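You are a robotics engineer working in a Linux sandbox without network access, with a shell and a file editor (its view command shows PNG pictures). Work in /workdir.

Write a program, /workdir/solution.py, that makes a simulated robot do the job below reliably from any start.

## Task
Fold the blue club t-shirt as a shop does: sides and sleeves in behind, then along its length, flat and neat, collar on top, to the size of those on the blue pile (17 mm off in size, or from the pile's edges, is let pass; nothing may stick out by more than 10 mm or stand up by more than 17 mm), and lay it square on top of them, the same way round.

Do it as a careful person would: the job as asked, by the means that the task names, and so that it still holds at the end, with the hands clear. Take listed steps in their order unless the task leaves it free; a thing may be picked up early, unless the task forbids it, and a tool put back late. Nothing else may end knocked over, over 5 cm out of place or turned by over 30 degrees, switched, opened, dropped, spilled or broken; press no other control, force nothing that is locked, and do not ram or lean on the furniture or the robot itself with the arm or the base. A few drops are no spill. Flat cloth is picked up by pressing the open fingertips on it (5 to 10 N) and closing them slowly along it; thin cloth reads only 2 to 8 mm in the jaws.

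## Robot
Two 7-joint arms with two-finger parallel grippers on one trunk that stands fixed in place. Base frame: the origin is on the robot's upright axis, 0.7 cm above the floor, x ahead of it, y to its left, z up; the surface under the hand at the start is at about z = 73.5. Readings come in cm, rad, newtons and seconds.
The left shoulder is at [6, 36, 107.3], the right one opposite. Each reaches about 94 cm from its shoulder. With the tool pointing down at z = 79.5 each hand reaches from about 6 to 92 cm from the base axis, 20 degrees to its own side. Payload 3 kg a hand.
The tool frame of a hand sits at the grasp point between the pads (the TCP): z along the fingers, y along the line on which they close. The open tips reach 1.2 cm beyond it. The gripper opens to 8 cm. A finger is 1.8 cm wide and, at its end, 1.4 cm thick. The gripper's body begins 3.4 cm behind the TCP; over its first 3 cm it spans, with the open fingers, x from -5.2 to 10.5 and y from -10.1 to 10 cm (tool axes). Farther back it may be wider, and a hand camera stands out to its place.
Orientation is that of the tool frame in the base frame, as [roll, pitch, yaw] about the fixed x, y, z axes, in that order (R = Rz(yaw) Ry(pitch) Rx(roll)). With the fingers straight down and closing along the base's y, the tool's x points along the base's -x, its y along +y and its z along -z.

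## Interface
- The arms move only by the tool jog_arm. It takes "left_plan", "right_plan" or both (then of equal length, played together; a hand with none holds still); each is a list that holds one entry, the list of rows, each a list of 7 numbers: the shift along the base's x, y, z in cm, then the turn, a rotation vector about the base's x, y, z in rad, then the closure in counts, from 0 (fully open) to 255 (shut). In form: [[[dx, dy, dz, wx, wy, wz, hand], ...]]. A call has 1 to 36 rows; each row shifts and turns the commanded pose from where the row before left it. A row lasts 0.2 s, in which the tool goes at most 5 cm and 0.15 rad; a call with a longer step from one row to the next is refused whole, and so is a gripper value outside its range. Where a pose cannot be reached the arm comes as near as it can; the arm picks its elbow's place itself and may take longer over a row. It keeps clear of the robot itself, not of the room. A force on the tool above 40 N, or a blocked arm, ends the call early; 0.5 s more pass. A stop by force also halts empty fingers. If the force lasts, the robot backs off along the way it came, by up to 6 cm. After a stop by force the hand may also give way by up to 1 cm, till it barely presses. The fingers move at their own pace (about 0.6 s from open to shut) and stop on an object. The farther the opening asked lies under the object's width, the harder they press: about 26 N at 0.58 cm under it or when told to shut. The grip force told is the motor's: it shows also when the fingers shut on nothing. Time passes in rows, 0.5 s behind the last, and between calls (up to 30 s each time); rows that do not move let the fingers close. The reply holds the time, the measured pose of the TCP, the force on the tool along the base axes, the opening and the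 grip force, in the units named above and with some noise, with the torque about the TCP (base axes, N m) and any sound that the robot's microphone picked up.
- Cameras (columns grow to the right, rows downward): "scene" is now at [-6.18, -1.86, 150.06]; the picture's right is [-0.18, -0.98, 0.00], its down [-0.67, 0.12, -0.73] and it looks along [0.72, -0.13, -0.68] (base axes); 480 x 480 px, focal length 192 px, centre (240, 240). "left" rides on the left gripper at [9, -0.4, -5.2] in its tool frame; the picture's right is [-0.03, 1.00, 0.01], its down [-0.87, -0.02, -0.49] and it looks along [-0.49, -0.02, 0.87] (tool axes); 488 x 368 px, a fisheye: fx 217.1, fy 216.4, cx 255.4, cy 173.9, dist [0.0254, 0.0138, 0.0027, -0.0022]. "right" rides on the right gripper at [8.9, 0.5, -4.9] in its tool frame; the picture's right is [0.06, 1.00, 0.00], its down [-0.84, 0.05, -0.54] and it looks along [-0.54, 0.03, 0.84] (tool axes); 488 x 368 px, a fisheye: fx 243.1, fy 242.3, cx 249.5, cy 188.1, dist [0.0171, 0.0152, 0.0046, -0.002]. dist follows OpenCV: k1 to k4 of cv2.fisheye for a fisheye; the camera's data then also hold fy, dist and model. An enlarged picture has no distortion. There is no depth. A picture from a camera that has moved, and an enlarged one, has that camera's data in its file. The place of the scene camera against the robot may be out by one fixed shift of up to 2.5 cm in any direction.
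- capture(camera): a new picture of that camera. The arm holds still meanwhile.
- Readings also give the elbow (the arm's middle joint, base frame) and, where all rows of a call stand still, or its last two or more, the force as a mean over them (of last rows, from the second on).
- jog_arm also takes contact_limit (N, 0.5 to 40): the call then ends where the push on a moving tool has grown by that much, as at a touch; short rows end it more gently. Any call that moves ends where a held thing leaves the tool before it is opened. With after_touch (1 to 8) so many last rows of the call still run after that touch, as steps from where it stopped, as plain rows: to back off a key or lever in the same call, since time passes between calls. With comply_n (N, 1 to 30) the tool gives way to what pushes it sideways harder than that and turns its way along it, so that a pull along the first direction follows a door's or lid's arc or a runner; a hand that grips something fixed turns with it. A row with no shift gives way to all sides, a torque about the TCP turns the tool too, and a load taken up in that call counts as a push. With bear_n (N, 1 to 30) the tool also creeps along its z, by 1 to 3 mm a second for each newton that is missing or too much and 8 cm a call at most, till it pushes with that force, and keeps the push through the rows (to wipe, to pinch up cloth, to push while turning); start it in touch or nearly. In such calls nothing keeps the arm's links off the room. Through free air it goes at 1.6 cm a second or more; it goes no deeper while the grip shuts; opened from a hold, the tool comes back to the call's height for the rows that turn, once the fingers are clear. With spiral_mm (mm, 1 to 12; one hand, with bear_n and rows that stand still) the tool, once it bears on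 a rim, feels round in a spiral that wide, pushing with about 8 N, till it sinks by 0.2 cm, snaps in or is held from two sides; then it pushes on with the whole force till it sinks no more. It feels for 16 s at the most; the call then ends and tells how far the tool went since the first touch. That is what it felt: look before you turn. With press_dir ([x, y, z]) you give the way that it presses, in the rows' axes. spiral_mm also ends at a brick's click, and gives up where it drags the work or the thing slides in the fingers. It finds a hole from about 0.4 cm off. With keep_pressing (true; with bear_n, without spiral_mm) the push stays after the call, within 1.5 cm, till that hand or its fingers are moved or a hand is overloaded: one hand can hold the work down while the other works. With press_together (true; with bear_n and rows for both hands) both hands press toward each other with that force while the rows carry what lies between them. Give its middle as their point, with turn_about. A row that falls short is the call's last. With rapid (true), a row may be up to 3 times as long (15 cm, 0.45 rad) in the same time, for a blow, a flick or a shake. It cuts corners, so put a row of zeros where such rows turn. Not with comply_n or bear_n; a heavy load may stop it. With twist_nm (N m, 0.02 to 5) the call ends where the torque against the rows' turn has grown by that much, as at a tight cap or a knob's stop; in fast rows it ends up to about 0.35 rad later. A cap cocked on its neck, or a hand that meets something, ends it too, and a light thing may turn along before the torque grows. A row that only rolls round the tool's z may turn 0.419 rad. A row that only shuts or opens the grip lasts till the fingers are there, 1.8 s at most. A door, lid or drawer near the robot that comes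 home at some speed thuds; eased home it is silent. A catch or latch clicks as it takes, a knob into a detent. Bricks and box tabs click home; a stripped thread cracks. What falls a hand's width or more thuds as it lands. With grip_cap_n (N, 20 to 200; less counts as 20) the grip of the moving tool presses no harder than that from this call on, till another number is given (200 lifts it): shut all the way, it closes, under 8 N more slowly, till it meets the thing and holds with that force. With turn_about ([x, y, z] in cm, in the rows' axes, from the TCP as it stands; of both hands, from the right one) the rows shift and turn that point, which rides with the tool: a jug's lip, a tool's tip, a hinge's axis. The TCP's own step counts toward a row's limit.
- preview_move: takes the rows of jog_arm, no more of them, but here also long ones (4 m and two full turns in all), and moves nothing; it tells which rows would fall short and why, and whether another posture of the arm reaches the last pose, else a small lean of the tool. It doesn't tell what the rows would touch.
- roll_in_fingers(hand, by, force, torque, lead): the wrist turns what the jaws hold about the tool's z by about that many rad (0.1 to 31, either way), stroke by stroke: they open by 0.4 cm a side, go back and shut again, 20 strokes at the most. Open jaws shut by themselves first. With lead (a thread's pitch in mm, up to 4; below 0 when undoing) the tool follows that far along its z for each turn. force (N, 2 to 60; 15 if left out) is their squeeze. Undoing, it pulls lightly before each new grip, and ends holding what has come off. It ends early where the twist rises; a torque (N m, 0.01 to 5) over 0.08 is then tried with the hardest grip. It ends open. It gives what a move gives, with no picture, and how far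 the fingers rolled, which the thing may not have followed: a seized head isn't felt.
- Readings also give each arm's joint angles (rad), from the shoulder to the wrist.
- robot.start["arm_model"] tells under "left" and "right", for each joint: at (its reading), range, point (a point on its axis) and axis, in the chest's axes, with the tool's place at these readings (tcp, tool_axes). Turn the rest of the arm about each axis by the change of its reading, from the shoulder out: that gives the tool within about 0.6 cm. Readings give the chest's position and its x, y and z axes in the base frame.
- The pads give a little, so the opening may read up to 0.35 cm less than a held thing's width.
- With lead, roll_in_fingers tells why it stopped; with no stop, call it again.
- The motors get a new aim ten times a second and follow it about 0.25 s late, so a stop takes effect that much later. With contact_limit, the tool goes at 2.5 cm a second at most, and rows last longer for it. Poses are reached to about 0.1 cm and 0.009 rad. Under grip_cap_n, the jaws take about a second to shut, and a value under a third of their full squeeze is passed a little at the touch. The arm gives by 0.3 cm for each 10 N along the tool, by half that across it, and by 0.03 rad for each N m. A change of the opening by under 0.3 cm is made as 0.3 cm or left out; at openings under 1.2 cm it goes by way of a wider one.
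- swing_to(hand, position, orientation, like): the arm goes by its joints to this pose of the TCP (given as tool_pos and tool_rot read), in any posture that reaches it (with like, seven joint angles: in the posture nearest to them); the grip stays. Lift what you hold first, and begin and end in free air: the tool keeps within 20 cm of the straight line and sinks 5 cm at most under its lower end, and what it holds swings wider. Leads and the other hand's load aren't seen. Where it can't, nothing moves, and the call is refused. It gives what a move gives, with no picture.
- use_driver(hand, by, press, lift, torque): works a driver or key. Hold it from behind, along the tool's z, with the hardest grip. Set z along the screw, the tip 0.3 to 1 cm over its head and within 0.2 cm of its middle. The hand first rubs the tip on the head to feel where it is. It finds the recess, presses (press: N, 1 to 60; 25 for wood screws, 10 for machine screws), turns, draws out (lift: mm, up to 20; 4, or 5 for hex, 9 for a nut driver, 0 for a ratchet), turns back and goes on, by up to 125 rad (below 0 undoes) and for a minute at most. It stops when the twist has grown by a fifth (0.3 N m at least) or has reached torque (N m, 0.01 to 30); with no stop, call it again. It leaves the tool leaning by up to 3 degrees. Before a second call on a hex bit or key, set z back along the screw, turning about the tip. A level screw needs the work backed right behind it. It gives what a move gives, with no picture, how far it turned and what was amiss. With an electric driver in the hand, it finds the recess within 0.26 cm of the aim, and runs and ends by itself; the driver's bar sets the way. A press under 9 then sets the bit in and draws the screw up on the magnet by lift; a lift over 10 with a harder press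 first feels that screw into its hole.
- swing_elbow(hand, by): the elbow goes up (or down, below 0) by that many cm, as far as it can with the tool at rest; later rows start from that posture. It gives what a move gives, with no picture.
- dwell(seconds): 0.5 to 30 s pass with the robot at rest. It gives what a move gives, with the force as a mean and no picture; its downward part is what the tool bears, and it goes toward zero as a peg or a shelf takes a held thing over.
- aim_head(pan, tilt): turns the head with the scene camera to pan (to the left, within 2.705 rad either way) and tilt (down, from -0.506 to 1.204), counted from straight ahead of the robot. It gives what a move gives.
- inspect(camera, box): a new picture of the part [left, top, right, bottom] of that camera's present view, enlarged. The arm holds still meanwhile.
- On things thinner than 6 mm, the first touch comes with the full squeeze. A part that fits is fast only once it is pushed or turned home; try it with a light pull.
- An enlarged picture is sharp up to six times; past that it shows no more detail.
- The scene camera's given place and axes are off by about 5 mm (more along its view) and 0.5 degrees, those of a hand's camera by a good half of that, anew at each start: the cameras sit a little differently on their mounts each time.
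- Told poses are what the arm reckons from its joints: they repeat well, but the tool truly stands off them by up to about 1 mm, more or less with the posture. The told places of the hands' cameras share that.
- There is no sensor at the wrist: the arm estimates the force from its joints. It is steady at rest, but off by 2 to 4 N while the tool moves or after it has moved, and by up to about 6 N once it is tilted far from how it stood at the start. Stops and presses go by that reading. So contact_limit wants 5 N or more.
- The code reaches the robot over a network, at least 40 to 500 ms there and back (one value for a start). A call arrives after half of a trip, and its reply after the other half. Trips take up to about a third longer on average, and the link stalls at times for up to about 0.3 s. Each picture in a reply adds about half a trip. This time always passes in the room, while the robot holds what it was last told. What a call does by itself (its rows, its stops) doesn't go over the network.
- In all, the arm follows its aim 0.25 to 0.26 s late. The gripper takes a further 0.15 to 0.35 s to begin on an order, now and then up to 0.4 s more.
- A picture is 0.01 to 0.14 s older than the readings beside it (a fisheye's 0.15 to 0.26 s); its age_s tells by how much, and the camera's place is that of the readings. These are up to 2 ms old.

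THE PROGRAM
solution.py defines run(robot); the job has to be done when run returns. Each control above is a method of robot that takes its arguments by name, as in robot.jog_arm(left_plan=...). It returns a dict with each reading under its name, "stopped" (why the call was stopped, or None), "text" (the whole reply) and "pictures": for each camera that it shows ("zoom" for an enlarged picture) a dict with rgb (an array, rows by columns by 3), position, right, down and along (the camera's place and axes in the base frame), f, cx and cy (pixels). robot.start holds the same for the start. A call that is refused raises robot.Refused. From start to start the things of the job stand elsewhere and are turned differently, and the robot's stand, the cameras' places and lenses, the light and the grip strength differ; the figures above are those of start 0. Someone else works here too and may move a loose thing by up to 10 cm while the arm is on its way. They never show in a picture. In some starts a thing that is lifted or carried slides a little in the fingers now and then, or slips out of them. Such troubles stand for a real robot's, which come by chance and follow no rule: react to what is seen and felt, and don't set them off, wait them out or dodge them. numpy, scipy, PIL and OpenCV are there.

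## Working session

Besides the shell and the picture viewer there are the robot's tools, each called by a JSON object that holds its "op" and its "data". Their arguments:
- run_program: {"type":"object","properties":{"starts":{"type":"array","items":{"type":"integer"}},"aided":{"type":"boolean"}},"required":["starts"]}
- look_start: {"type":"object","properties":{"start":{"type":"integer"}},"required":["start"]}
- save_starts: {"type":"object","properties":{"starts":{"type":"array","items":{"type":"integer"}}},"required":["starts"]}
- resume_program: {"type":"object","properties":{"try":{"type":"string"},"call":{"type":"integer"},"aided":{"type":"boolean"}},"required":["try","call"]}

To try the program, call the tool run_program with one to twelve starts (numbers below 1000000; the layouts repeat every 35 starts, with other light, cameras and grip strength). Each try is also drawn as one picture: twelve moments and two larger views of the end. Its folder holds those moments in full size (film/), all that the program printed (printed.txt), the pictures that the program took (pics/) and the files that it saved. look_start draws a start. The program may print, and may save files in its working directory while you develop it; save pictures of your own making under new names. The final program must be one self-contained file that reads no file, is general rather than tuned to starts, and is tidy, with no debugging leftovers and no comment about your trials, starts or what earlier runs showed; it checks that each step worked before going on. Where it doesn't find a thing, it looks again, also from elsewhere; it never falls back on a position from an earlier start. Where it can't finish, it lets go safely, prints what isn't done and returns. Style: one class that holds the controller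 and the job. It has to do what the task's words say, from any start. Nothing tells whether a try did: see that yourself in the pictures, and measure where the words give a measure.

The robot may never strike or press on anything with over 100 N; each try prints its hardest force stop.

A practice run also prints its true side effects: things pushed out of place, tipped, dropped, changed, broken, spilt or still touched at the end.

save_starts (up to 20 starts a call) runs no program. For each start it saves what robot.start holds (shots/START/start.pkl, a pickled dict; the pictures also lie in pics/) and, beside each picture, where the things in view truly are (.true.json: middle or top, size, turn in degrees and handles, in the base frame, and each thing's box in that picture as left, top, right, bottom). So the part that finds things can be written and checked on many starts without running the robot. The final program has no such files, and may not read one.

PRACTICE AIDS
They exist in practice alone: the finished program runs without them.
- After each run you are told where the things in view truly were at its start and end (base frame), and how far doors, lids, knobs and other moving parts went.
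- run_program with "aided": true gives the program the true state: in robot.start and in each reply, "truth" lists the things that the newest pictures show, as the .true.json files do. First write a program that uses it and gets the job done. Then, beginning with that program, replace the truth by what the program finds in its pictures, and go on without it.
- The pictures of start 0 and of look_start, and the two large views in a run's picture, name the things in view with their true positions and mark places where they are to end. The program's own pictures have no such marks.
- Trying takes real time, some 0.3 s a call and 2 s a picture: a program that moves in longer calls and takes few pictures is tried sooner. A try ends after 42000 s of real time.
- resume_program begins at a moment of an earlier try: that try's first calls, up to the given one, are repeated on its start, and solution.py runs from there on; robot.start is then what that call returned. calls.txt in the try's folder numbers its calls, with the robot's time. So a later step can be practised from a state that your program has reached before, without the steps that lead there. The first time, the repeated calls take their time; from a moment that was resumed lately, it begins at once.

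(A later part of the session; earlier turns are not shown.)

View /tmp/m.png

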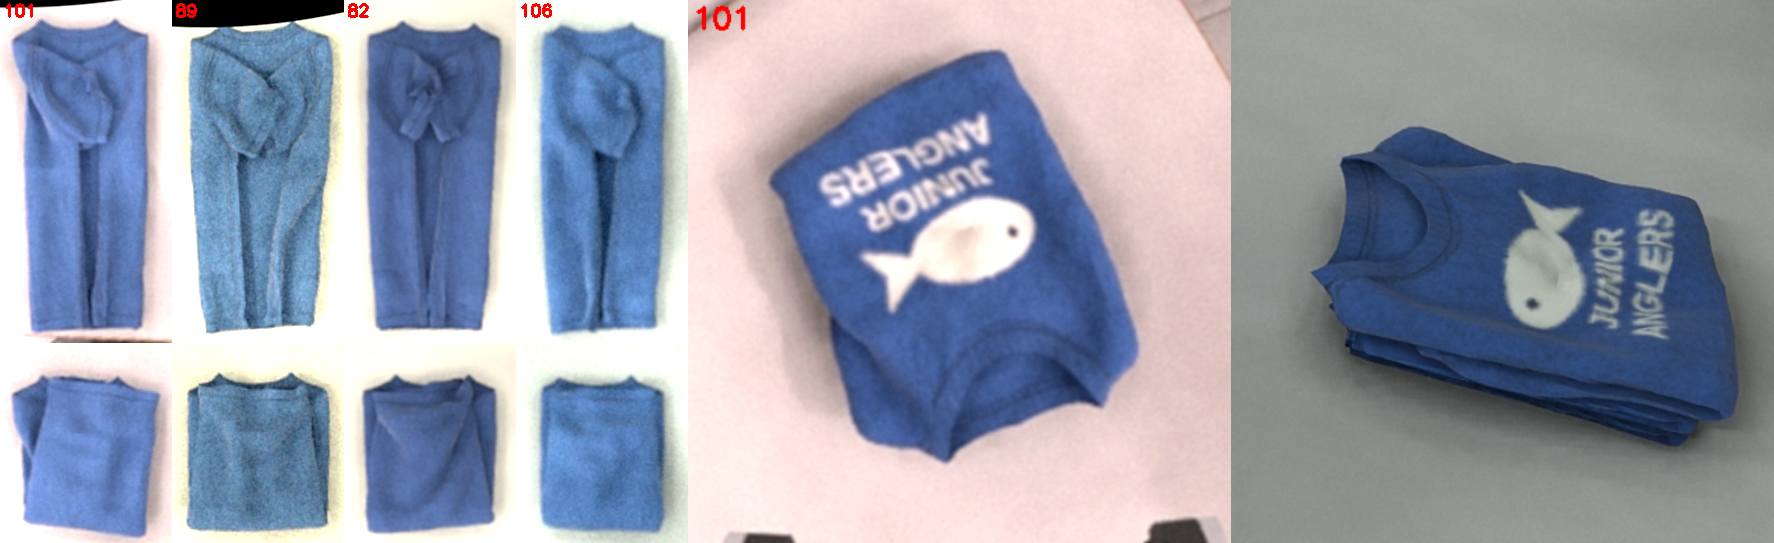

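```bash
cd /workdir && wc -l dev/main.py && sed -n 1,420p dev/main.py
```

```text
1256 dev/main.py
"""Folds the club t-shirt as a shop does and lays it on the pile.

Lengths are in cm and angles in rad. A pose is [x, y, height over the table,
yaw, lean x, lean y], where the lean is the way the fingers point off the
vertical. On a piece of cloth, v runs from its near end along it, u to its left.
"""
from contextlib import suppress
from itertools import cycle
from types import SimpleNamespace

import cv2
import numpy as np
from scipy import ndimage, stats
from scipy.spatial.transform import Rotation

HANDS = ("left", "right")
SIDE = {"left": 1, "right": -1}
OTHER = {"left": "right", "right": "left"}
SHOULDER = {hand: np.array([6.0, 36.0 * SIDE[hand], 107.3]) for hand in HANDS}
FINGERS_DOWN = Rotation.from_matrix(np.diag([-1.0, 1.0, -1.0]))
FINGER_TIP = 1.2                    # beyond the TCP
WRIST_BACK, WRIST_OFFSET = 20.7, 8.8
WRIST_NEAREST, WRIST_FARTHEST = 24.5, 70.8
WRIST_RANGE = 2.7                   # of the yaw, either way
EASY_REACH = 77.0                   # how far ahead both hands still work upright
ROUGH_TABLE_Z = 73.5
MOST_ROWS = 36                      # in one call

SCALE = 5                           # pixels per cm in the plan views
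PLAN_CORNER = np.array([10.0, -80.0])
PLAN = PLAN_CORNER + np.dstack(np.meshgrid(np.arange(105 * SCALE), np.arange(160 * SCALE))) / SCALE

# The rough cut of the shirt as u, v: hem, armpit, cuff, sleeve's tip, shoulder, collar, neck.
HALF_CUT = np.array([[15.5, 0], [15.5, 25], [19, 24.5], [24, 33], [15, 39.5], [5, 43.5], [0, 42.4]])
CUT = np.vstack([HALF_CUT, HALF_CUT[::-1] * [-1, 1]])
CORNERS = {"hem": CUT[[0, -1]], "sleeves": CUT[[3, -4]]}

FLAT = 0.7                          # the height of the spread shirt
TOLERANCE = 1.7                     # in size, and from the pile's edges
NARROWER = np.array([0.2, 2.4])     # than the pile, at the sleeves and at the hem
FOLD_LOSS = np.array([1.8, 0.7])    # width that the bend and the pinch take up there
GIVE = 0.9                          # how far pinched cloth gives before the folded shirt follows
FRICTION_RADIUS = 7.5               # of the folded shirt: the arm on which friction resists a turn
PATS = [(0, 17), (0, 12), (0, 7), (0, 2), (3, 2), (3, 8), (3, 15), (-3, 15), (-3, 8), (-3, 2)]


def unit(vector):
    return np.asarray(vector, float) / (np.linalg.norm(vector) + 1e-12)


def heading(angle):
    return np.array([np.cos(angle), np.sin(angle)])


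def bearing(vector):
    return np.arctan2(vector[1], vector[0])


def left_of(vector):
    return np.array([-vector[1], vector[0]])


def wrap(angle):
    return (angle + np.pi) % (2 * np.pi) - np.pi


def disc(radius):
    return cv2.getStructuringElement(cv2.MORPH_ELLIPSE, (2 * round(radius * SCALE) + 1,) * 2)


def blurred(plan, radius):
    return cv2.GaussianBlur(plan, (0, 0), radius * SCALE)


class ShirtFolder:
    """The controller and the job. A step that has not worked raises RuntimeError."""

    def __init__(self, robot):
        self.robot = robot
        self.state = dict(robot.start)
        self.closure = {hand: 0 for hand in HANDS}
        self.table = ROUGH_TABLE_Z
        self.camera_shift = 0.0     # of the right hand's camera, along its view
        self.ahead = None           # square to the table's near edge
        self.near = None            # the near edge, along `ahead`
        self.mat = None             # where the free table ends on the left
        self.origin = None          # where the middle of the spread shirt's hem belongs
        self.pile = None
        self.shirt_at = None
        self.misses = 0             # pinches in a row that caught nothing

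    # ------------------------------------------------------------------ motion

    def call(self, name, **arguments):
        try:
            reply = getattr(self.robot, name)(**arguments)
        except self.robot.Refused as refusal:
            raise RuntimeError(f"{name} was refused: {refusal}") from refusal
        self.state.update(reply)
        return reply

    def tool(self, hand):
        return (np.array(self.state[f"{hand}_tool_pos"], float),
                Rotation.from_euler("xyz", self.state[f"{hand}_tool_rot"]))

    @staticmethod
    def easy_yaw(hand, xy):
        """The yaw in the middle of the wrist's range."""
        return bearing(np.asarray(xy)[:2] - SHOULDER[hand][:2]) - SIDE[hand] * np.pi / 4

    def pose(self, hand, xy, height, camera, lean=(0, 0)):
        """The pose with the hand's camera on the side `camera`, as far as the wrist turns."""
        middle = self.easy_yaw(hand, xy)
        yaw = middle + np.clip(wrap(bearing(camera) + np.pi - middle), -WRIST_RANGE, WRIST_RANGE)
        return np.array([*xy, height, yaw, *lean], float)

    def now(self, hand):
        position, rotation = self.tool(hand)
        fingers = rotation.apply([0, 0, 1])
        lean = unit(fingers[:2]) * np.arccos(np.clip(-fingers[2], -1, 1))
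        camera = (Rotation.from_rotvec([lean[1], -lean[0], 0]).inv() * rotation).apply([1, 0, 0])
        model = self.state["arm_model"][hand]
        wrist = self.state[f"{hand}_joint angles"][6] - np.mean(model["range"][6])
        rough = self.easy_yaw(hand, position) + SIDE[hand] * wrist
        yaw = rough + wrap(bearing(-camera) - rough)
        return np.array([*position[:2], position[2] - self.table, yaw, *lean])

    @staticmethod
    def rotation(pose):
        return (Rotation.from_rotvec([pose[5], -pose[4], 0])
                * Rotation.from_rotvec([0, 0, pose[3]]) * FINGERS_DOWN)

    def stretch(self, hand, pose):
        """How far the wrist is from the shoulder."""
        fingers = self.rotation(pose).apply([0, 0, 1])
        wrist = pose[:3] + [0, 0, self.table] - WRIST_BACK * fingers - SHOULDER[hand]
        return np.hypot(wrist @ fingers, np.linalg.norm(np.cross(wrist, fingers)) - WRIST_OFFSET)

    def reaches(self, hand, pose):
        return WRIST_NEAREST < self.stretch(hand, pose) < WRIST_FARTHEST

    def leant(self, hand, pose, way=None):
        """The pose, leaning as much as the reach demands: along the arm, unless a way is given."""
        way = unit(pose[:2] - SHOULDER[hand][:2]) if way is None else way
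        for extra in np.arange(0, 0.86, 0.02) * np.sign(self.stretch(hand, pose) - WRIST_NEAREST):
            leaning = pose + [0, 0, 0, 0, *(extra * way)]
            if self.reaches(hand, leaning):
                break
        return leaning

    def frame(self, hand, pose):
        """The position and the rotation that stand for a pose."""
        pose = self.leant(hand, pose)
        return pose[:3] + [0, 0, self.table], self.rotation(pose)

    def grip(self, hand, xy, camera):
        """A pose on flat cloth. It leans only about the closing line, so that both tips touch."""
        pose = self.pose(hand, xy, 1.8, camera)
        if self.reaches(hand, pose):
            return pose
        outward = bearing(xy - SHOULDER[hand][:2])
        for freedom in (0.8, 0.5, 0.25, 0):
            way = heading(outward + np.clip(wrap(bearing(camera) - outward), -freedom, freedom))
            pose = self.leant(hand, self.pose(hand, xy, 1.8, way), way)
            if np.linalg.norm(pose[4:]) < 0.4:
                break
        return pose

    def rows(self, waypoints, step, coarseness=1):
        """The rows that take the hands through waypoints, each a dict of poses by hand."""
        hands = list(waypoints[0])
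        last = {hand: self.now(hand) for hand in hands}
        frames = [[self.tool(hand) for hand in hands]]
        for goal in waypoints:
            change = {hand: goal[hand] - last[hand] for hand in hands}
            parts = self.parts(change.values(), step * coarseness, 0.14 * coarseness)
            frames += [[self.frame(hand, last[hand] + change[hand] * (part + 1) / parts)
                        for hand in hands] for part in range(parts)]
            last = goal
        rows = {hand: [] for hand in hands}
        for before, after in zip(frames, frames[1:]):
            change = [np.r_[b[0] - a[0], (b[1] * a[1].inv()).as_rotvec()]
                      for a, b in zip(before, after)]
            parts = self.parts(change, 4.99 * coarseness, 0.149 * coarseness)
            for hand, shift in zip(hands, change):
                rows[hand] += [[*(shift / parts), self.closure[hand]]] * parts
        return rows

    @staticmethod
    def plans(rows, first=0):
        return {f"{hand}_plan": [np.array(plan[first:first + MOST_ROWS], float).tolist()]
                for hand, plan in rows.items()}

    def feasible(self, *waypoints):
        """Whether the arms would get through the waypoints without falling short."""
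        reply = self.call("preview_move", **self.plans(self.rows(waypoints, 4.8, 6)))
        return "fall short" not in reply["text"]

    def move(self, *waypoints, step=4.8, **options):
        """Takes the hands through waypoints, and tells whether a touch ended the move."""
        holding = [hand for hand in HANDS if self.holds(hand)]
        stopped = self.play(self.rows(waypoints, step), **options)
        if not all(self.holds(hand) for hand in holding):
            raise RuntimeError("the cloth slipped out of the fingers")
        if stopped and "contact_limit" not in options:
            raise RuntimeError(f"the arm was stopped: {stopped}")
        return stopped

    @staticmethod
    def parts(changes, step, turn):
        """Into how many rows these changes of pose have to be cut."""
        return int(np.ceil(max(max(np.linalg.norm(change[:3]) / step,
                                   np.linalg.norm(change[3:]) / turn, 1) for change in changes)))

    def play(self, rows, **options):
        """Sends rows to the arms, and tells why they were stopped, if they were."""
        for first in range(0, len(next(iter(rows.values()))), MOST_ROWS):
            reply = self.call("jog_arm", **self.plans(rows, first), **options)
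            if "out of reach" in reply["text"]:
                raise RuntimeError("a pose was out of reach")
            if reply["stopped"]:
                return reply["stopped"]
        return None

    def set_opening(self, hands, opening):
        """Sets the opening for the rows that follow."""
        for hand in hands:
            self.closure[hand] = round(255 * (1 - opening / 8))

    def stand(self, hands, rows=1, **options):
        return self.play({hand: [[0] * 6 + [self.closure[hand]]] * rows for hand in hands}, **options)

    def holds(self, hand):
        return self.closure[hand] == 255 and self.state[f"{hand}_gripper_width"] > 0.08

    def spot(self, ahead, left):
        """A place in the working area."""
        return self.origin + ahead * self.ahead + left * left_of(self.ahead)

    def rest_pose(self, hand):
        """Out of the other hand's way; on the right no farther out than the pile."""
        leftward = left_of(self.ahead)
        ahead = (SHOULDER[hand][:2] - self.origin) @ self.ahead + 52
        side = 36 if hand == "left" else max(-36, (self.pile.centre - self.origin) @ leftward + 3)
        return self.pose(hand, self.spot(ahead, side), 30, SIDE[hand] * leftward)

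    def rest(self, hands=HANDS):
        self.travel({hand: self.rest_pose(hand) for hand in hands})

    def travel(self, goal):
        """Takes empty hands through free air, in legs so short that the elbows stay upright."""
        start = self.lifted(0, goal)
        legs = 1 + int(max(abs(goal[hand][3] - start[hand][3]) for hand in goal) / 0.9)
        for share in np.linspace(0, 1, legs + 1)[1:]:
            leg = {hand: start[hand] + share * (goal[hand] - start[hand]) for hand in goal}
            try:
                self.move(leg)
            except RuntimeError:
                self.raise_elbows(leg)
                self.move(leg)
            self.raise_elbows(leg)

    def raise_elbows(self, hands):
        """Brings arms that have drifted sideways back upright, clear of the wall and each other."""
        for hand in hands:
            position, rotation = self.tool(hand)
            wrist = position - WRIST_BACK * rotation.apply([0, 0, 1]) - SHOULDER[hand]
            elbow = self.state[f"{hand}_elbow"] - SHOULDER[hand]
            joints = np.array(self.state[f"{hand}_joint angles"])
            if np.abs(joints[[2, 4]]).max() > 1.3 or abs(elbow[:2] @ left_of(unit(wrist[:2]))) > 4:
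                joints[[0, 1, 2, 4]] = -SIDE[hand] * bearing(wrist), joints[1] * np.cos(joints[2]), 0, 0
                with suppress(RuntimeError):
                    self.call("swing_to", hand=hand, position=position.tolist(), like=joints.tolist(),
                              orientation=list(self.state[f"{hand}_tool_rot"]))

    @staticmethod
    def raised(poses, *heights):
        """The poses higher up: all by one height, or each by its own."""
        return {hand: pose + [0, 0, by, 0, 0, 0] for (hand, pose), by in zip(poses.items(), cycle(heights))}

    def lifted(self, by, hands=HANDS):
        return self.raised({hand: self.now(hand) for hand in hands}, by)

    def press(self, grips, opening, view, force):
        """Sets the fingertips on the cloth at the given poses, if it still lies as in `view`."""
        self.set_opening(grips, opening)
        if view is not None:
            self.move(self.raised(grips, 9, 4))
            hand = next(iter(grips))
            close = self.plan_view(self.picture(hand))
            around = close.seen & (np.linalg.norm(PLAN - grips[hand][:2], axis=2) < 6)
            if np.mean(close.cloth[around] != view.cloth[around]) > 0.25:
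                raise RuntimeError("the shirt was moved")
        self.move(self.raised(grips, 9, 4), *(self.raised(grips, by) for by in (2, 0.7, 0)))
        self.stand(grips, rows=5, bear_n=force)

    def pinch(self, grips, opening, view=None, force=6, **while_closing):
        self.press(grips, opening, view, force)
        self.set_opening(grips, 0)
        for _ in range(3):
            if not self.stand(grips, **while_closing):
                break
        if not all(self.holds(hand) for hand in grips):
            self.misses += 1
            self.release(grips, opening, rise=5)
            raise RuntimeError("the pinch caught no cloth")
        self.misses = 0

    def inset(self, usual):
        """How far inside the outline to pinch: deeper after a miss."""
        return usual + 0.6 * (self.misses % 4)

    def release(self, hands, opening=3.3, drift=(0, 0), rise=8.5):
        """Opens the fingers and draws them up out of the cloth."""
        self.set_opening(hands, opening)
        self.stand(hands)
        with suppress(RuntimeError):
            self.move({hand: self.now(hand) + [*drift, 4, 0, 0, 0] for hand in hands},
                      {hand: self.now(hand) + [*drift, rise, 0, 0, 0] for hand in hands})

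    def let_go(self):
        """Lowers whatever is still held onto the working area and frees the hands."""
        holding = [hand for hand in HANDS if self.holds(hand)]
        idle = [hand for hand in HANDS if hand not in holding[-1:]]
        self.release(idle)
        self.rest(idle)
        for hand in holding[-1:]:
            pose = self.now(hand)
            self.move({hand: np.r_[self.spot(20, 0), max(pose[2], 8), pose[3], 0, 0]},
                      {hand: np.r_[self.spot(20, 12 * SIDE[hand]), 5, pose[3], 0, 0]})
            self.release([hand])
            self.rest([hand])

    # ------------------------------------------------------------------ vision

    def picture(self, camera):
        """A picture once the arms have settled, with each pixel's blueness against the room's grey."""
        self.call("dwell", seconds=0.7)
        shot = dict(self.call("capture", camera=camera)["pictures"][camera])
        colour = cv2.GaussianBlur(shot["rgb"].astype(np.float32), (0, 0), 0.7) + 6
        blueness = np.log(colour[..., 2] / colour[..., 0])
        lit = colour.sum(axis=2) > 50
        greyish = lit & (blueness < np.percentile(blueness[lit], 25) + 0.3)
        shot["blueness"] = np.where(lit, blueness - np.median(blueness[greyish]), 0)
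        shot["brightness"] = np.log(colour.sum(axis=2))
        if camera in HANDS:
            shot["gripper"] = (*self.tool(camera), self.state[f"{camera}_gripper_width"])
        if camera == "right":
            shot["position"] = shot["position"] + self.camera_shift * np.asarray(shot["along"])
        return shot

    @staticmethod
    def segment(shot, points):
        """What a picture shows on a grid of points in space."""
        rays = points - shot["position"]
        x, y, z = (rays @ shot[axis] for axis in ("right", "down", "along"))
        if shot.get("model") == "fisheye":
            radius = np.hypot(x, y) + 1e-9
            angle = np.arctan2(radius, z)
            gain = angle * np.polyval([*shot["dist"][::-1], 1], angle ** 2) / radius
        else:
            gain = 1 / np.maximum(z, 1e-3)
        column = (shot["cx"] + shot["f"] * x * gain).astype(np.float32)
        row = (shot["cy"] + shot.get("fy", shot["f"]) * y * gain).astype(np.float32)
        rows, columns = shot["blueness"].shape
        seen = (z > 0) & (column > 0) & (column < columns - 1) & (row > 0) & (row < rows - 1)
        if "gripper" in shot:
            position, rotation, opening = shot["gripper"]
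            eye, ways = rotation.inv().apply(shot["position"] - position), rays @ rotation.as_matrix()
            at_fingers = eye + ways * (eye[0] - 1) / np.maximum(-ways[..., :1], 1e-3)
            in_gap = np.abs(at_fingers[..., 1]) < 0.4 * opening - 0.5
            seen &= at_fingers[..., 2] > np.where(in_gap, -1.2, 1.6)
        blueness = cv2.remap(shot["blueness"], column, row, cv2.INTER_LINEAR) * seen
        blue = cv2.morphologyEx(np.uint8(blueness > 0.36), cv2.MORPH_CLOSE, disc(0.6))
        cloth = ndimage.binary_fill_holes(blue)
        emblem = cv2.morphologyEx(np.uint8(cloth & (blueness < 0.12)), cv2.MORPH_OPEN, disc(0.4))
        return SimpleNamespace(seen=seen, blueness=blueness, cloth=cloth, emblem=emblem > 0,
                               brightness=cv2.remap(shot["brightness"], column, row, cv2.INTER_LINEAR))

    def plan_view(self, shot, height=FLAT):
        """The picture as a plan of what lies at this height over the free table."""
        view = self.segment(shot, np.dstack([PLAN, np.full(PLAN.shape[:2], self.table + height)]))
        if self.mat is not None:
            view.cloth &= PLAN @ left_of(self.ahead) < self.mat
            view.emblem &= view.cloth
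        return view

    def picture_from_above(self, xy, height, shift=(0, 0), turn=None):
        """A picture by the right hand's camera from above a place, or shifted from there.

        The camera is turned to the right of the arm's line: the more the nearer the place is,
        which keeps the elbow from going back toward the wall.
        """
        arm = xy - SHOULDER["right"][:2]
        camera = heading(bearing(arm) - (turn or np.interp(np.linalg.norm(arm), [52, 68], [2.4, 0.6])))
        goal = {"right": self.pose("right", xy - 6.3 * camera + shift, height, camera, 0.4 * camera)}
        if self.origin is not None:
            goal["left"] = self.rest_pose("left")
        self.travel(goal)
        return self.picture("right")

    def relief(self, centre, lowest, highest):
        """A picture from above a place, and a plan of the cloth's heights around it.

        Each height is the one at which three pictures agree best on the cloth's grain.
        """
        shots = [self.picture_from_above(centre, 27, shift) for shift in ((6, 6), (6, -5), (0, 0))]
        window = ndimage.find_objects(np.int8(np.abs(PLAN - centre).max(axis=2) < 17))[0]
        levels, agreement, cloth = np.arange(lowest, highest, 0.1), [], []
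        for level in levels:
            grid = np.insert(PLAN[window], 2, self.table + level, axis=2)
            views = [self.segment(shot, grid) for shot in shots]
            grains = [view.brightness - blurred(view.brightness, 0.4) for view in views]
            grains = np.array([grain / np.sqrt(blurred(grain ** 2, 0.4) + 1e-5) for grain in grains])
            shared = (grains * np.roll(grains, 1, axis=0)).sum(axis=0)
            agreement.append(blurred(shared, 0.8) + 0.4 * blurred(shared, 2.4))
            cloth.append(np.all([view.cloth for view in views], axis=0))
        best = ndimage.median_filter(np.argmax(agreement, axis=0), 7)
        heights = np.zeros(PLAN.shape[:2])
        heights[window] = levels[best] * np.take_along_axis(np.array(cloth), best[None], 0)[0]
```

```bash
cd /workdir && sed -n 420,860p dev/main.py
```

```text
        heights[window] = levels[best] * np.take_along_axis(np.array(cloth), best[None], 0)[0]
        return shots[-1], cv2.morphologyEx(heights, cv2.MORPH_OPEN, disc(0.4))

    @staticmethod
    def height_at(heights, place, radius=4):
        return np.median(heights[np.linalg.norm(PLAN - place, axis=2) < radius])

    @staticmethod
    def patches(mask, least):
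        """The connected parts of a mask with at least this area, the largest first."""
        labels, _ = ndimage.label(mask)
        areas = np.bincount(labels.ravel())[1:] / SCALE ** 2
        return [labels == index + 1 for index in np.argsort(-areas) if areas[index] >= least]

    @staticmethod
    def tips(mask, radius, bluntest=0.4):
        """The corners of an outline, the sharpest first, each with its outward direction."""
        outline = max(cv2.findContours(mask.astype(np.uint8), cv2.RETR_EXTERNAL,
                                       cv2.CHAIN_APPROX_NONE)[0], key=len)[:, 0]
        fill = cv2.filter2D(mask.astype(np.float32), -1, disc(radius) / disc(radius).sum())
        fill = fill[outline[:, 1], outline[:, 0]]
        inside, found = PLAN[mask], []
        for index in np.argsort(fill):
            point = PLAN_CORNER + outline[index] / SCALE
            if found and fill[index] > bluntest:
                break
            if all(np.linalg.norm(point - tip.point) > 4 for tip in found):
                around = inside[np.linalg.norm(inside - point, axis=1) < radius]
                found.append(SimpleNamespace(point=point, out=unit(point - around.mean(axis=0))))
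        return found

    @staticmethod
    def sample(mask, points):
        column, row = np.moveaxis((points - PLAN_CORNER) * SCALE, -1, 0)
        return ndimage.map_coordinates(mask.astype(np.float32), [row, column], order=0)

    def borders(self, mask, centre, axis, stations):
        """How far the cloth goes to the left and to the right of stations on a line."""
        ticks = np.arange(0, 32, 0.1)
        reaches = []
        for side in (1, -1):
            cloth = self.sample(mask, centre + np.asarray(stations, float)[:, None, None] * axis
                                + side * ticks[:, None] * left_of(axis))
            reaches.append(np.cumprod(cloth, axis=1).sum(axis=1) * 0.1 - 0.05)
        return dict(zip(HANDS, reaches))

    def measure(self, mask, centre, axis):
        """Place, direction and size of a piece of cloth whose sides are straight up to the armpits."""
        for _ in range(3):
            back, front = self.borders(mask, centre, left_of(axis), np.linspace(-6, 6, 25)).values()
            back, front = np.median(back), np.percentile(front, 90)
            stations = np.linspace(2 - back, min(front - 3.5, 23 - back), 40)
            left, right = self.borders(mask, centre, axis, stations).values()
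            slope = stats.theilslopes((left - right) / 2, stations)[0]
            offset = np.median((left - right) / 2 - slope * stations)
            centre = centre + offset * left_of(axis)
            axis = unit(axis + slope * left_of(axis))
            centre = centre + (front - back) / 2 * axis
        length = back + front
        return SimpleNamespace(mask=mask, centre=centre, axis=axis, foot=centre - length / 2 * axis,
                               length=length, width=np.median(left + right),
                               middle=PLAN[mask].mean(axis=0))

    @staticmethod
    def place(piece, u, v):
        return piece.foot + u * left_of(piece.axis) + v * piece.axis

    def ends(self, piece, stations):
        """v of the near and of the far outline of a piece at these u."""
        back, front = self.borders(piece.mask, piece.centre, left_of(piece.axis), stations).values()
        return piece.length / 2 - back, piece.length / 2 + front

    @staticmethod
    def extreme(piece, u, v, inset=0.0):
        """The piece's outermost point in the direction (u, v), moved inward by `inset`."""
        way = unit(u * left_of(piece.axis) + v * piece.axis)
        points = PLAN[piece.mask]
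        return points[points @ way > (points @ way).max() - 0.2].mean(axis=0) - inset * way

    # ---------------------------------------------------------------- the room

    def survey(self):
        """Finds the table's height and edges, the pile and the shirt, and a place to work."""
        self.call("aim_head", pan=0.0, tilt=0.8)
        for x, lean in ((47, -0.25), (47, -0.5), (58, -0.35)):
            self.move({hand: self.pose(hand, [x, 23 * SIDE[hand]], 33, [-1, 0], [lean, 0])
                       for hand in HANDS})
            shots = [self.picture(camera) for camera in ("right", "left", "scene")]
            if self.find_edges(shots):
                break
        else:
            raise RuntimeError("the table's edges were not found")
        self.touch_table(shots)
        self.find_edges(shots)
        self.find_pile(shots)
        self.choose_origin()
        self.shirt_at = self.spot(20, 0)

    def choose_origin(self):
        """Puts the working area before the robot, between the mat and the pile."""
        pile, leftward = self.pile, left_of(self.ahead)
        pile_edge = pile.centre @ leftward + (abs(pile.axis @ leftward) * pile.length
                                              + abs(pile.axis @ self.ahead) * pile.width) / 2
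        before_robot = -max(self.near + 21, 58) * self.ahead[1]
        side = min(max(min(before_robot, self.mat - 31), pile_edge + 28), self.mat - 28)
        hem = max(self.near + 1.5, (38.5 - side * leftward[0]) / self.ahead[0])
        self.origin = hem * self.ahead + side * leftward

    def find_edges(self, shots):
        """Finds the table's wooden edges: the near one, and the one beside the mat on the left."""
        wood, seen = np.zeros(PLAN.shape[:2]), np.zeros(PLAN.shape[:2], bool)
        for shot in shots:
            view = self.plan_view(shot, 0)
            new = view.seen & ~seen & (np.abs(PLAN[..., 1] - shot["position"][1]) < shot["position"][2] - self.table)
            browner = cv2.morphologyEx(np.minimum(view.blueness, 0), cv2.MORPH_BLACKHAT, disc(2.4))
            wood[new], seen = np.clip((browner[new] - 0.04) / 0.14, 0, 1), seen | new
        found, best = (wood > 0) & (np.abs(PLAN[..., 1]) < 50), 0
        for angle in np.radians(np.arange(-25, 25, 0.25)):
            counts = np.histogram(PLAN[found] @ heading(angle), 250, (15, 65), weights=wood[found])[0]
            line = -ndimage.gaussian_laplace(counts, 2)
            if line.max() > best:
                best, self.ahead, self.near = line.max(), heading(angle), 15.5 + 0.2 * line.argmax()
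        if best < 10:
            return False
        along, across = PLAN @ self.ahead - self.near, PLAN @ left_of(self.ahead)
        top = (along > 2) & (along < 18) & seen
        wood, across = wood[top], across[top]
        for border in np.arange(0, 62, 0.5):
            strip = np.abs(across - border) < 0.5
            if strip.any() and wood[strip].mean() > 0.5:
                self.mat = border
                return True
        return False

    def touch_table(self, shots):
        """Feels the table's height with the left hand, on a bare spot."""
        cloth = np.any([self.plan_view(shot).cloth for shot in shots], axis=0)
        along, across = PLAN @ self.ahead, PLAN @ left_of(self.ahead)
        room = np.minimum(ndimage.distance_transform_edt(~cloth) / SCALE, self.mat + 4 - across)
        room[(np.abs(along - max(self.near + 7, 46)) > 3) | (np.abs(PLAN[..., 1] - 22) > 14)] = 0
        spot = PLAN[np.unravel_index(room.argmax(), room.shape)]
        over, low, under = ({"left": self.pose("left", spot, height, [-1, 0])}
                            for height in (30, 4.8, -2))
        self.move(over, low)
        if not self.move(under, step=0.14, contact_limit=6):
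            raise RuntimeError("the table was not felt")
        self.table = self.tool("left")[0][2] - FINGER_TIP
        self.move(over, {"left": self.pose("left", [56, 46], 30, [0, 1])})

    def emblems(self, view):
        """The printed fishes in a view: each one's middle and the way to its collar."""
        found = []
        for patch in self.patches(view.emblem, 12):
            centre = PLAN[patch].mean(axis=0)
            spread, axes = np.linalg.eigh(np.cov(PLAN[patch].T))
            if spread[1] > 16 or not 2 < spread[1] / spread[0] < 12:
                continue
            axis = axes[:, 0]
            v, u = (PLAN - centre) @ axis, (PLAN - centre) @ left_of(axis)
            beside = (np.abs(u) < 4) & (np.abs(v) > 2.8) & (np.abs(v) < 7)
            if view.cloth[beside].mean() > 0.95:
                lettering_ahead = (view.blueness[beside & (v > 0)].mean()
                                   < view.blueness[beside & (v < 0)].mean())
                found.append((centre, -axis if lettering_ahead else axis))
        return found

    def emblem_near(self, shot, height, place):
        return min(self.emblems(self.plan_view(shot, height)), default=None,
                   key=lambda emblem: np.linalg.norm(emblem[0] - place))

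    def find_pile(self, shots):
        """Finds the pile by its emblem."""
        views = [self.plan_view(shot, 4) for shot in shots]
        guesses = [centre for view in views for centre, _ in self.emblems(view)]
        guesses += sorted((PLAN[patch].mean(axis=0) for view in views
                           for patch in self.patches(view.cloth, 40)), key=lambda place: place[1])
        for guess in guesses:
            emblem = self.emblem_near(self.picture_from_above(guess, 36), 4, guess)
            if emblem is not None:
                shot, heights = self.relief(emblem[0], 0, 10)
                self.pile = self.folded_shirt(shot, self.height_at(heights, emblem[0]), emblem[0])
            if self.pile is not None:
                return
        raise RuntimeError("the pile was not found")

    def folded_shirt(self, shot, height, near):
        """Measures the folded shirt whose emblem lies at this height, nearest to a place."""
        found = self.emblem_near(shot, height, near)
        if found is None:
            return None
        emblem, axis = found
        labels, _ = ndimage.label(self.plan_view(shot, height - 0.7).cloth)
        piece = self.measure(labels == self.sample(labels, emblem[None])[0], emblem, axis)
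        piece.emblem, piece.emblem_axis, piece.height = emblem, axis, height
        return piece if 12 < piece.width < 24 and 16 < piece.length < 30 else None

    def look_at_pile(self):
        """Measures the pile anew, as it may have been moved."""
        for height in (28, 38, 28):
            above = self.pile.centre
            pile = self.folded_shirt(self.picture_from_above(above, height), self.pile.height, above)
            if pile is not None:
                self.pile = pile
                self.choose_origin()
                if np.linalg.norm(pile.centre - above) < 3:
                    return
        raise RuntimeError("the pile was not found again")

    def calibrate(self):
        """Corrects the right camera's place, and the pile's height with it, by the spread shirt."""
        shot, heights = self.relief(self.shirt_at, -2.5, 3.5)
        error = self.height_at(heights, self.shirt_at, 10) - FLAT
        self.camera_shift -= error / shot["along"][2]
        self.pile.height -= error

    def shirt_in(self, view):
        """The largest piece of cloth that is not the pile, or None."""
        offsets = PLAN - self.pile.centre
        on_pile = ((np.abs(offsets @ self.pile.axis) < self.pile.length / 2 + 1.5)
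                   & (np.abs(offsets @ left_of(self.pile.axis)) < self.pile.width / 2 + 1.5))
        beyond_pile = offsets @ left_of(self.ahead) < 0
        return next(iter(self.patches(view.cloth & ~on_pile & ~beyond_pile, 120)), None)

    def look_at_shirt(self, height=FLAT):
        """A plan view from above the shirt, and the shirt's measures in it."""
        for _ in range(4):
            shot = self.picture_from_above(self.shirt_at - 3.5 * self.ahead, 41, turn=0.6)
            emblem = self.emblem_near(shot, self.pile.height, self.pile.emblem)
            if emblem is not None and 2.5 < np.linalg.norm(emblem[0] - self.pile.emblem) < 15:
                self.look_at_pile()
            view = self.plan_view(shot, height)
            mask = self.shirt_in(view)
            if mask is None:
                mask = self.shirt_in(self.plan_view(self.picture("scene")))
                self.shirt_at = self.spot(20, 0) if mask is None else PLAN[mask].mean(axis=0)
                continue
            above, self.shirt_at = self.shirt_at, PLAN[mask].mean(axis=0)
            whole = view.seen[ndimage.binary_dilation(mask, iterations=2)].all()
            if np.linalg.norm(self.shirt_at - above) < (8 if whole else 2):
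                return view, self.measure(mask, self.shirt_at, self.ahead)
        raise RuntimeError("the shirt was not found")

    # --------------------------------------------------------------- spreading

    def recognise(self, shirt):
        """Fits the cut, folded once across the table, to the outline.

        Gives how well it fits, the way from hem to collar, and the corners that lie open.
        """
        size, middle = 72, np.array([0, 21])
        row, column = np.mgrid[:size + 16, :size + 16] - (size + 16) / 2
        frames = [np.array([left_of(axis), axis]) for axis in
                  (heading(bearing(self.ahead) + turn) for turn in np.linspace(-0.3, 0.3, 5))]
        outlines = [self.sample(shirt.mask, shirt.middle + np.dstack([column, row]) @ frame)
                    for frame in frames]
        best = SimpleNamespace(match=0)
        for angle in np.linspace(0, 2 * np.pi, 60, endpoint=False):
            turn = np.array([heading(angle), left_of(heading(angle))])
            whole = cv2.fillPoly(np.zeros((4 * size,) * 2, np.float32),
                                 [np.int32(4 * ((CUT - middle) @ turn + size / 2))], 1)[::4, ::4]
            for crease in range(0, 29, 2):
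                line = size // 2 + crease
                folded = whole * (np.arange(size) < line)[:, None]
                flap = slice(2 * line - size, line)
                folded[flap] = np.maximum(folded[flap], whole[:line - 1:-1])
                for frame, outline in zip(frames, outlines):
                    _, shared, _, at = cv2.minMaxLoc(cv2.matchTemplate(outline, folded, cv2.TM_CCORR))
                    match = shared / (outline.sum() + folded.sum() - shared)
                    if match > best.match:
                        best = SimpleNamespace(match=match, turn=turn, crease=crease, frame=frame,
                                               shift=np.array(at) - 8, axis=turn[1] @ frame)
        tips = self.tips(shirt.mask, 4, 0.43) if best.match > 0.8 else []
        for name, corners in CORNERS.items():
            corners = (corners - middle) @ best.turn
            corners[:, 1] = best.crease - np.abs(best.crease - corners[:, 1])
            found = []
            for corner in shirt.middle + (corners + best.shift) @ best.frame:
                found += [tip for tip in tips if np.linalg.norm(tip.point - corner) < 6][:1]
            setattr(best, name, sorted(found, key=lambda tip: -tip.point @ left_of(self.ahead)))
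        return best

    def body_is_flat(self, shirt):
        """Whether the body is straight and at its full length, with the hem's corners out."""
        sides = self.borders(shirt.mask, shirt.foot, shirt.axis, np.linspace(4, 20, 17))
        missing = [(self.place(shirt, side * shirt.width / 2, 0) - self.extreme(shirt, side, -1))
                   @ unit(side * left_of(shirt.axis) - shirt.axis) for side in (1, -1)]
        drops = shirt.length - self.ends(shirt, [13, -13])[1]
        return (1.12 < shirt.length / shirt.width < 1.46 and shirt.length > 36
                and all(np.abs(side - shirt.width / 2).max() < 1.3 for side in sides.values())
                and max(missing) < 2 and drops.min() > 1.5 and drops.max() < 5.5
                and shirt.foot @ self.ahead > self.near - 1.5)

    def sleeve_reach(self, shirt, side):
        """How far a sleeve's tip is out from the collar, in widths of the body; 0.69 is all the way."""
        tip = self.extreme(shirt, side, 0.3) - self.place(shirt, 0, shirt.length)
        return (side * tip @ left_of(shirt.axis) + 0.3 * tip @ shirt.axis) / shirt.width

    def offset(self, shirt):
        """How far the chest lies to the left of the working area's middle."""
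        return (self.place(shirt, 0, 30) - self.origin) @ left_of(self.ahead)

    def spread(self):
        """Works the shirt from any state till it lies flat on its face, hem toward the robot."""
        picker, laid, unrolled, tugged = "left", False, 0, 0
        for _ in range(40):
            try:
                holding = [hand for hand in HANDS if self.holds(hand)]
                if holding:
                    picker, laid = holding[-1], False
                    self.draw_out(picker)
                    self.pinch_far_corner(picker)
                    self.lay_hanging_side_out()
                view, shirt = self.look_at_shirt()
                sleeves = [self.sleeve_reach(shirt, side) for side in (1, -1)]
                face_up = (view.emblem & shirt.mask).sum() > 8 * SCALE ** 2
                if self.likeness(shirt) < (0.74 if laid else 0.82):
                    laid = False
                    self.unfold(view, shirt, OTHER[picker])
                elif face_up and shirt.foot @ self.ahead > self.near:
                    laid = False
                    self.flip(view, shirt)
                elif self.offset(shirt) > 6:
                    self.slide(view, shirt, -1)
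                elif face_up or not laid or not self.body_is_flat(shirt):
                    self.lay_by_shoulders(view, shirt)
                    laid, unrolled, tugged = True, 0, 0
                elif min(sleeves) < 0.6 and sum(sleeves) > unrolled + 0.025 and not tugged:
                    self.slide(view, shirt, min(12, self.mat - 18 - self.origin @ left_of(self.ahead)))
                    unrolled = sum(sleeves)
                elif not -5 < self.offset(shirt) < 2.5:
                    self.slide(view, shirt, -1)
                    tugged = 0
                elif tugged + 0.5 < shirt.length < 1.325 * shirt.width:
                    self.tug(view, shirt)
                    tugged = shirt.length
                elif shirt.length < 1.28 * shirt.width:
                    laid = False
                else:
                    return
            except RuntimeError as setback:
                print(f"Spreading goes on after a setback: {setback}.")
                holding = [hand for hand in HANDS if self.holds(hand)]
                self.release([hand for hand in HANDS if hand not in holding[-1:]])
        raise RuntimeError("the shirt could not be spread out")

    def likeness(self, shirt):
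        """How much the outline is that of the cut, collar away; the hem may hang over the edge."""
        corners = np.array([self.place(shirt, u, v + shirt.length - CUT[:, 1].max()) for u, v in CUT])
        cut = cv2.fillPoly(np.zeros(PLAN.shape[:2]), [np.int32((corners - PLAN_CORNER) * SCALE)], 1) > 0
        on_table = PLAN @ self.ahead > self.near
        return (cut & shirt.mask)[on_table].sum() / (cut | shirt.mask)[on_table].sum()

    def unfold(self, view, shirt, hand):
        """Takes up the hem if it lies open, else the sleeves, else one corner with `hand`."""
        fit = self.recognise(shirt)
        if self.take_corners(view, fit.hem, 0):
            self.lay_by_hem(self.span())
        elif self.take_corners(view, fit.sleeves, np.pi / 2):
            self.lay_hanging_side_out()
        elif shirt.mask.sum() > 600 * SCALE ** 2:
            self.pick(view, shirt, hand, lambda point: -point @ self.ahead)
        else:
            self.pick(view, shirt, hand,
                      lambda point: np.mean(np.linalg.norm(PLAN[shirt.mask] - point, axis=1) > 11))

    def take_corners(self, view, tips, splay):
        """Pinches a left and a right corner, and tells whether the arms could get there.

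        `splay` is how far the cameras turn outward from the robot's side.
        """
        if self.misses > 1 or len(tips) < 2 or np.linalg.norm(tips[0].point - tips[1].point) < 20:
            return False
        back = bearing(left_of(tips[0].point - tips[1].point))
        grips = {hand: self.grip(hand, tip.point - self.inset(1.6) * tip.out, heading(back - SIDE[hand] * splay))
                 for hand, tip in zip(HANDS, tips)}
        if not (all(self.in_reach(hand, grip[:2]) for hand, grip in grips.items())
                and self.feasible(self.on_own_sides(grips), grips, self.raised(grips, 12))):
            return False
        self.move(self.on_own_sides(grips))
        self.pinch(grips, 3.3, view)
        return True

    def in_reach(self, hand, point):
        return np.linalg.norm(point - SHOULDER[hand][:2]) < 85.5 and point @ self.ahead > self.near + 0.5

    def pick(self, view, shirt, hand, merit):
        """Takes the tip with the greatest merit that is in reach, with `hand` if it can."""
        for tip in sorted(self.tips(shirt.mask, 6), key=lambda tip: -merit(tip.point)):
            point = tip.point - self.inset(1.8) * tip.out
            for taker in (hand, OTHER[hand]):
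                if self.in_reach(taker, point):
                    self.rest([OTHER[taker]])
                    self.pinch({taker: self.grip(taker, point, tip.out) + [0, 0, 0.3, 0, 0, 0]}, 5, view)
                    return
        raise RuntimeError("no part of the shirt is in reach")

    def pair(self, ahead, height, span, camera):
        """Both hands side by side, no farther ahead than they reach.

        `camera` is how far their cameras turn outward from ahead.
        """
        poses = {hand: self.pose(hand, self.spot(ahead, SIDE[hand] * span / 2), height,
                                 heading(bearing(self.ahead) + SIDE[hand] * camera)) for hand in HANDS}
        while not all(self.reaches(hand, self.leant(hand, pose)) for hand, pose in poses.items()):
            for pose in poses.values():
                pose[:2] -= 0.2 * self.ahead
        return poses

    def span(self):
        return np.linalg.norm(self.tool("left")[0] - self.tool("right")[0])

    def draw_out(self, hand):
        """Lets the shirt hang from one hand, then trails its lowest corners out on the table."""
        other, side = OTHER[hand], SIDE[hand]
        outward = side * left_of(self.ahead)
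        away = self.rest_pose(other)
        watching = self.pose(other, self.spot(16, -10 * side), 24, -outward)

        def holding(left, height):
            return self.pose(hand, self.spot(16, left * side), height, outward)

        start = self.now(hand)
        start[2] = max(start[2], 18)
        self.move({hand: start, other: away}, {hand: holding(-12, 54), other: away})
        self.move({hand: holding(-5, 48), other: away}, {hand: holding(10, 37), other: away},
                  {hand: holding(30, 22), other: watching})

    def pinch_far_corner(self, hand):
        """The free hand takes one of the farthest trailing corners.

        Behind a sleeve trail a corner of the hem and, away from the robot, the other sleeve.
        """
        other, held = OTHER[hand], self.now(hand)[:2]
        mask = self.shirt_in(self.plan_view(self.picture(other), 0.8))
        if mask is None:
            raise RuntimeError("the trailing shirt was not seen")
        trail = -SIDE[hand] * left_of(self.ahead)
        tips = [tip for tip in self.tips(mask, 3, 0.44)
                if (tip.point - held) @ trail > 18 and self.in_reach(other, tip.point)]
        if not tips:
            raise RuntimeError("no trailing corner was seen")
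```

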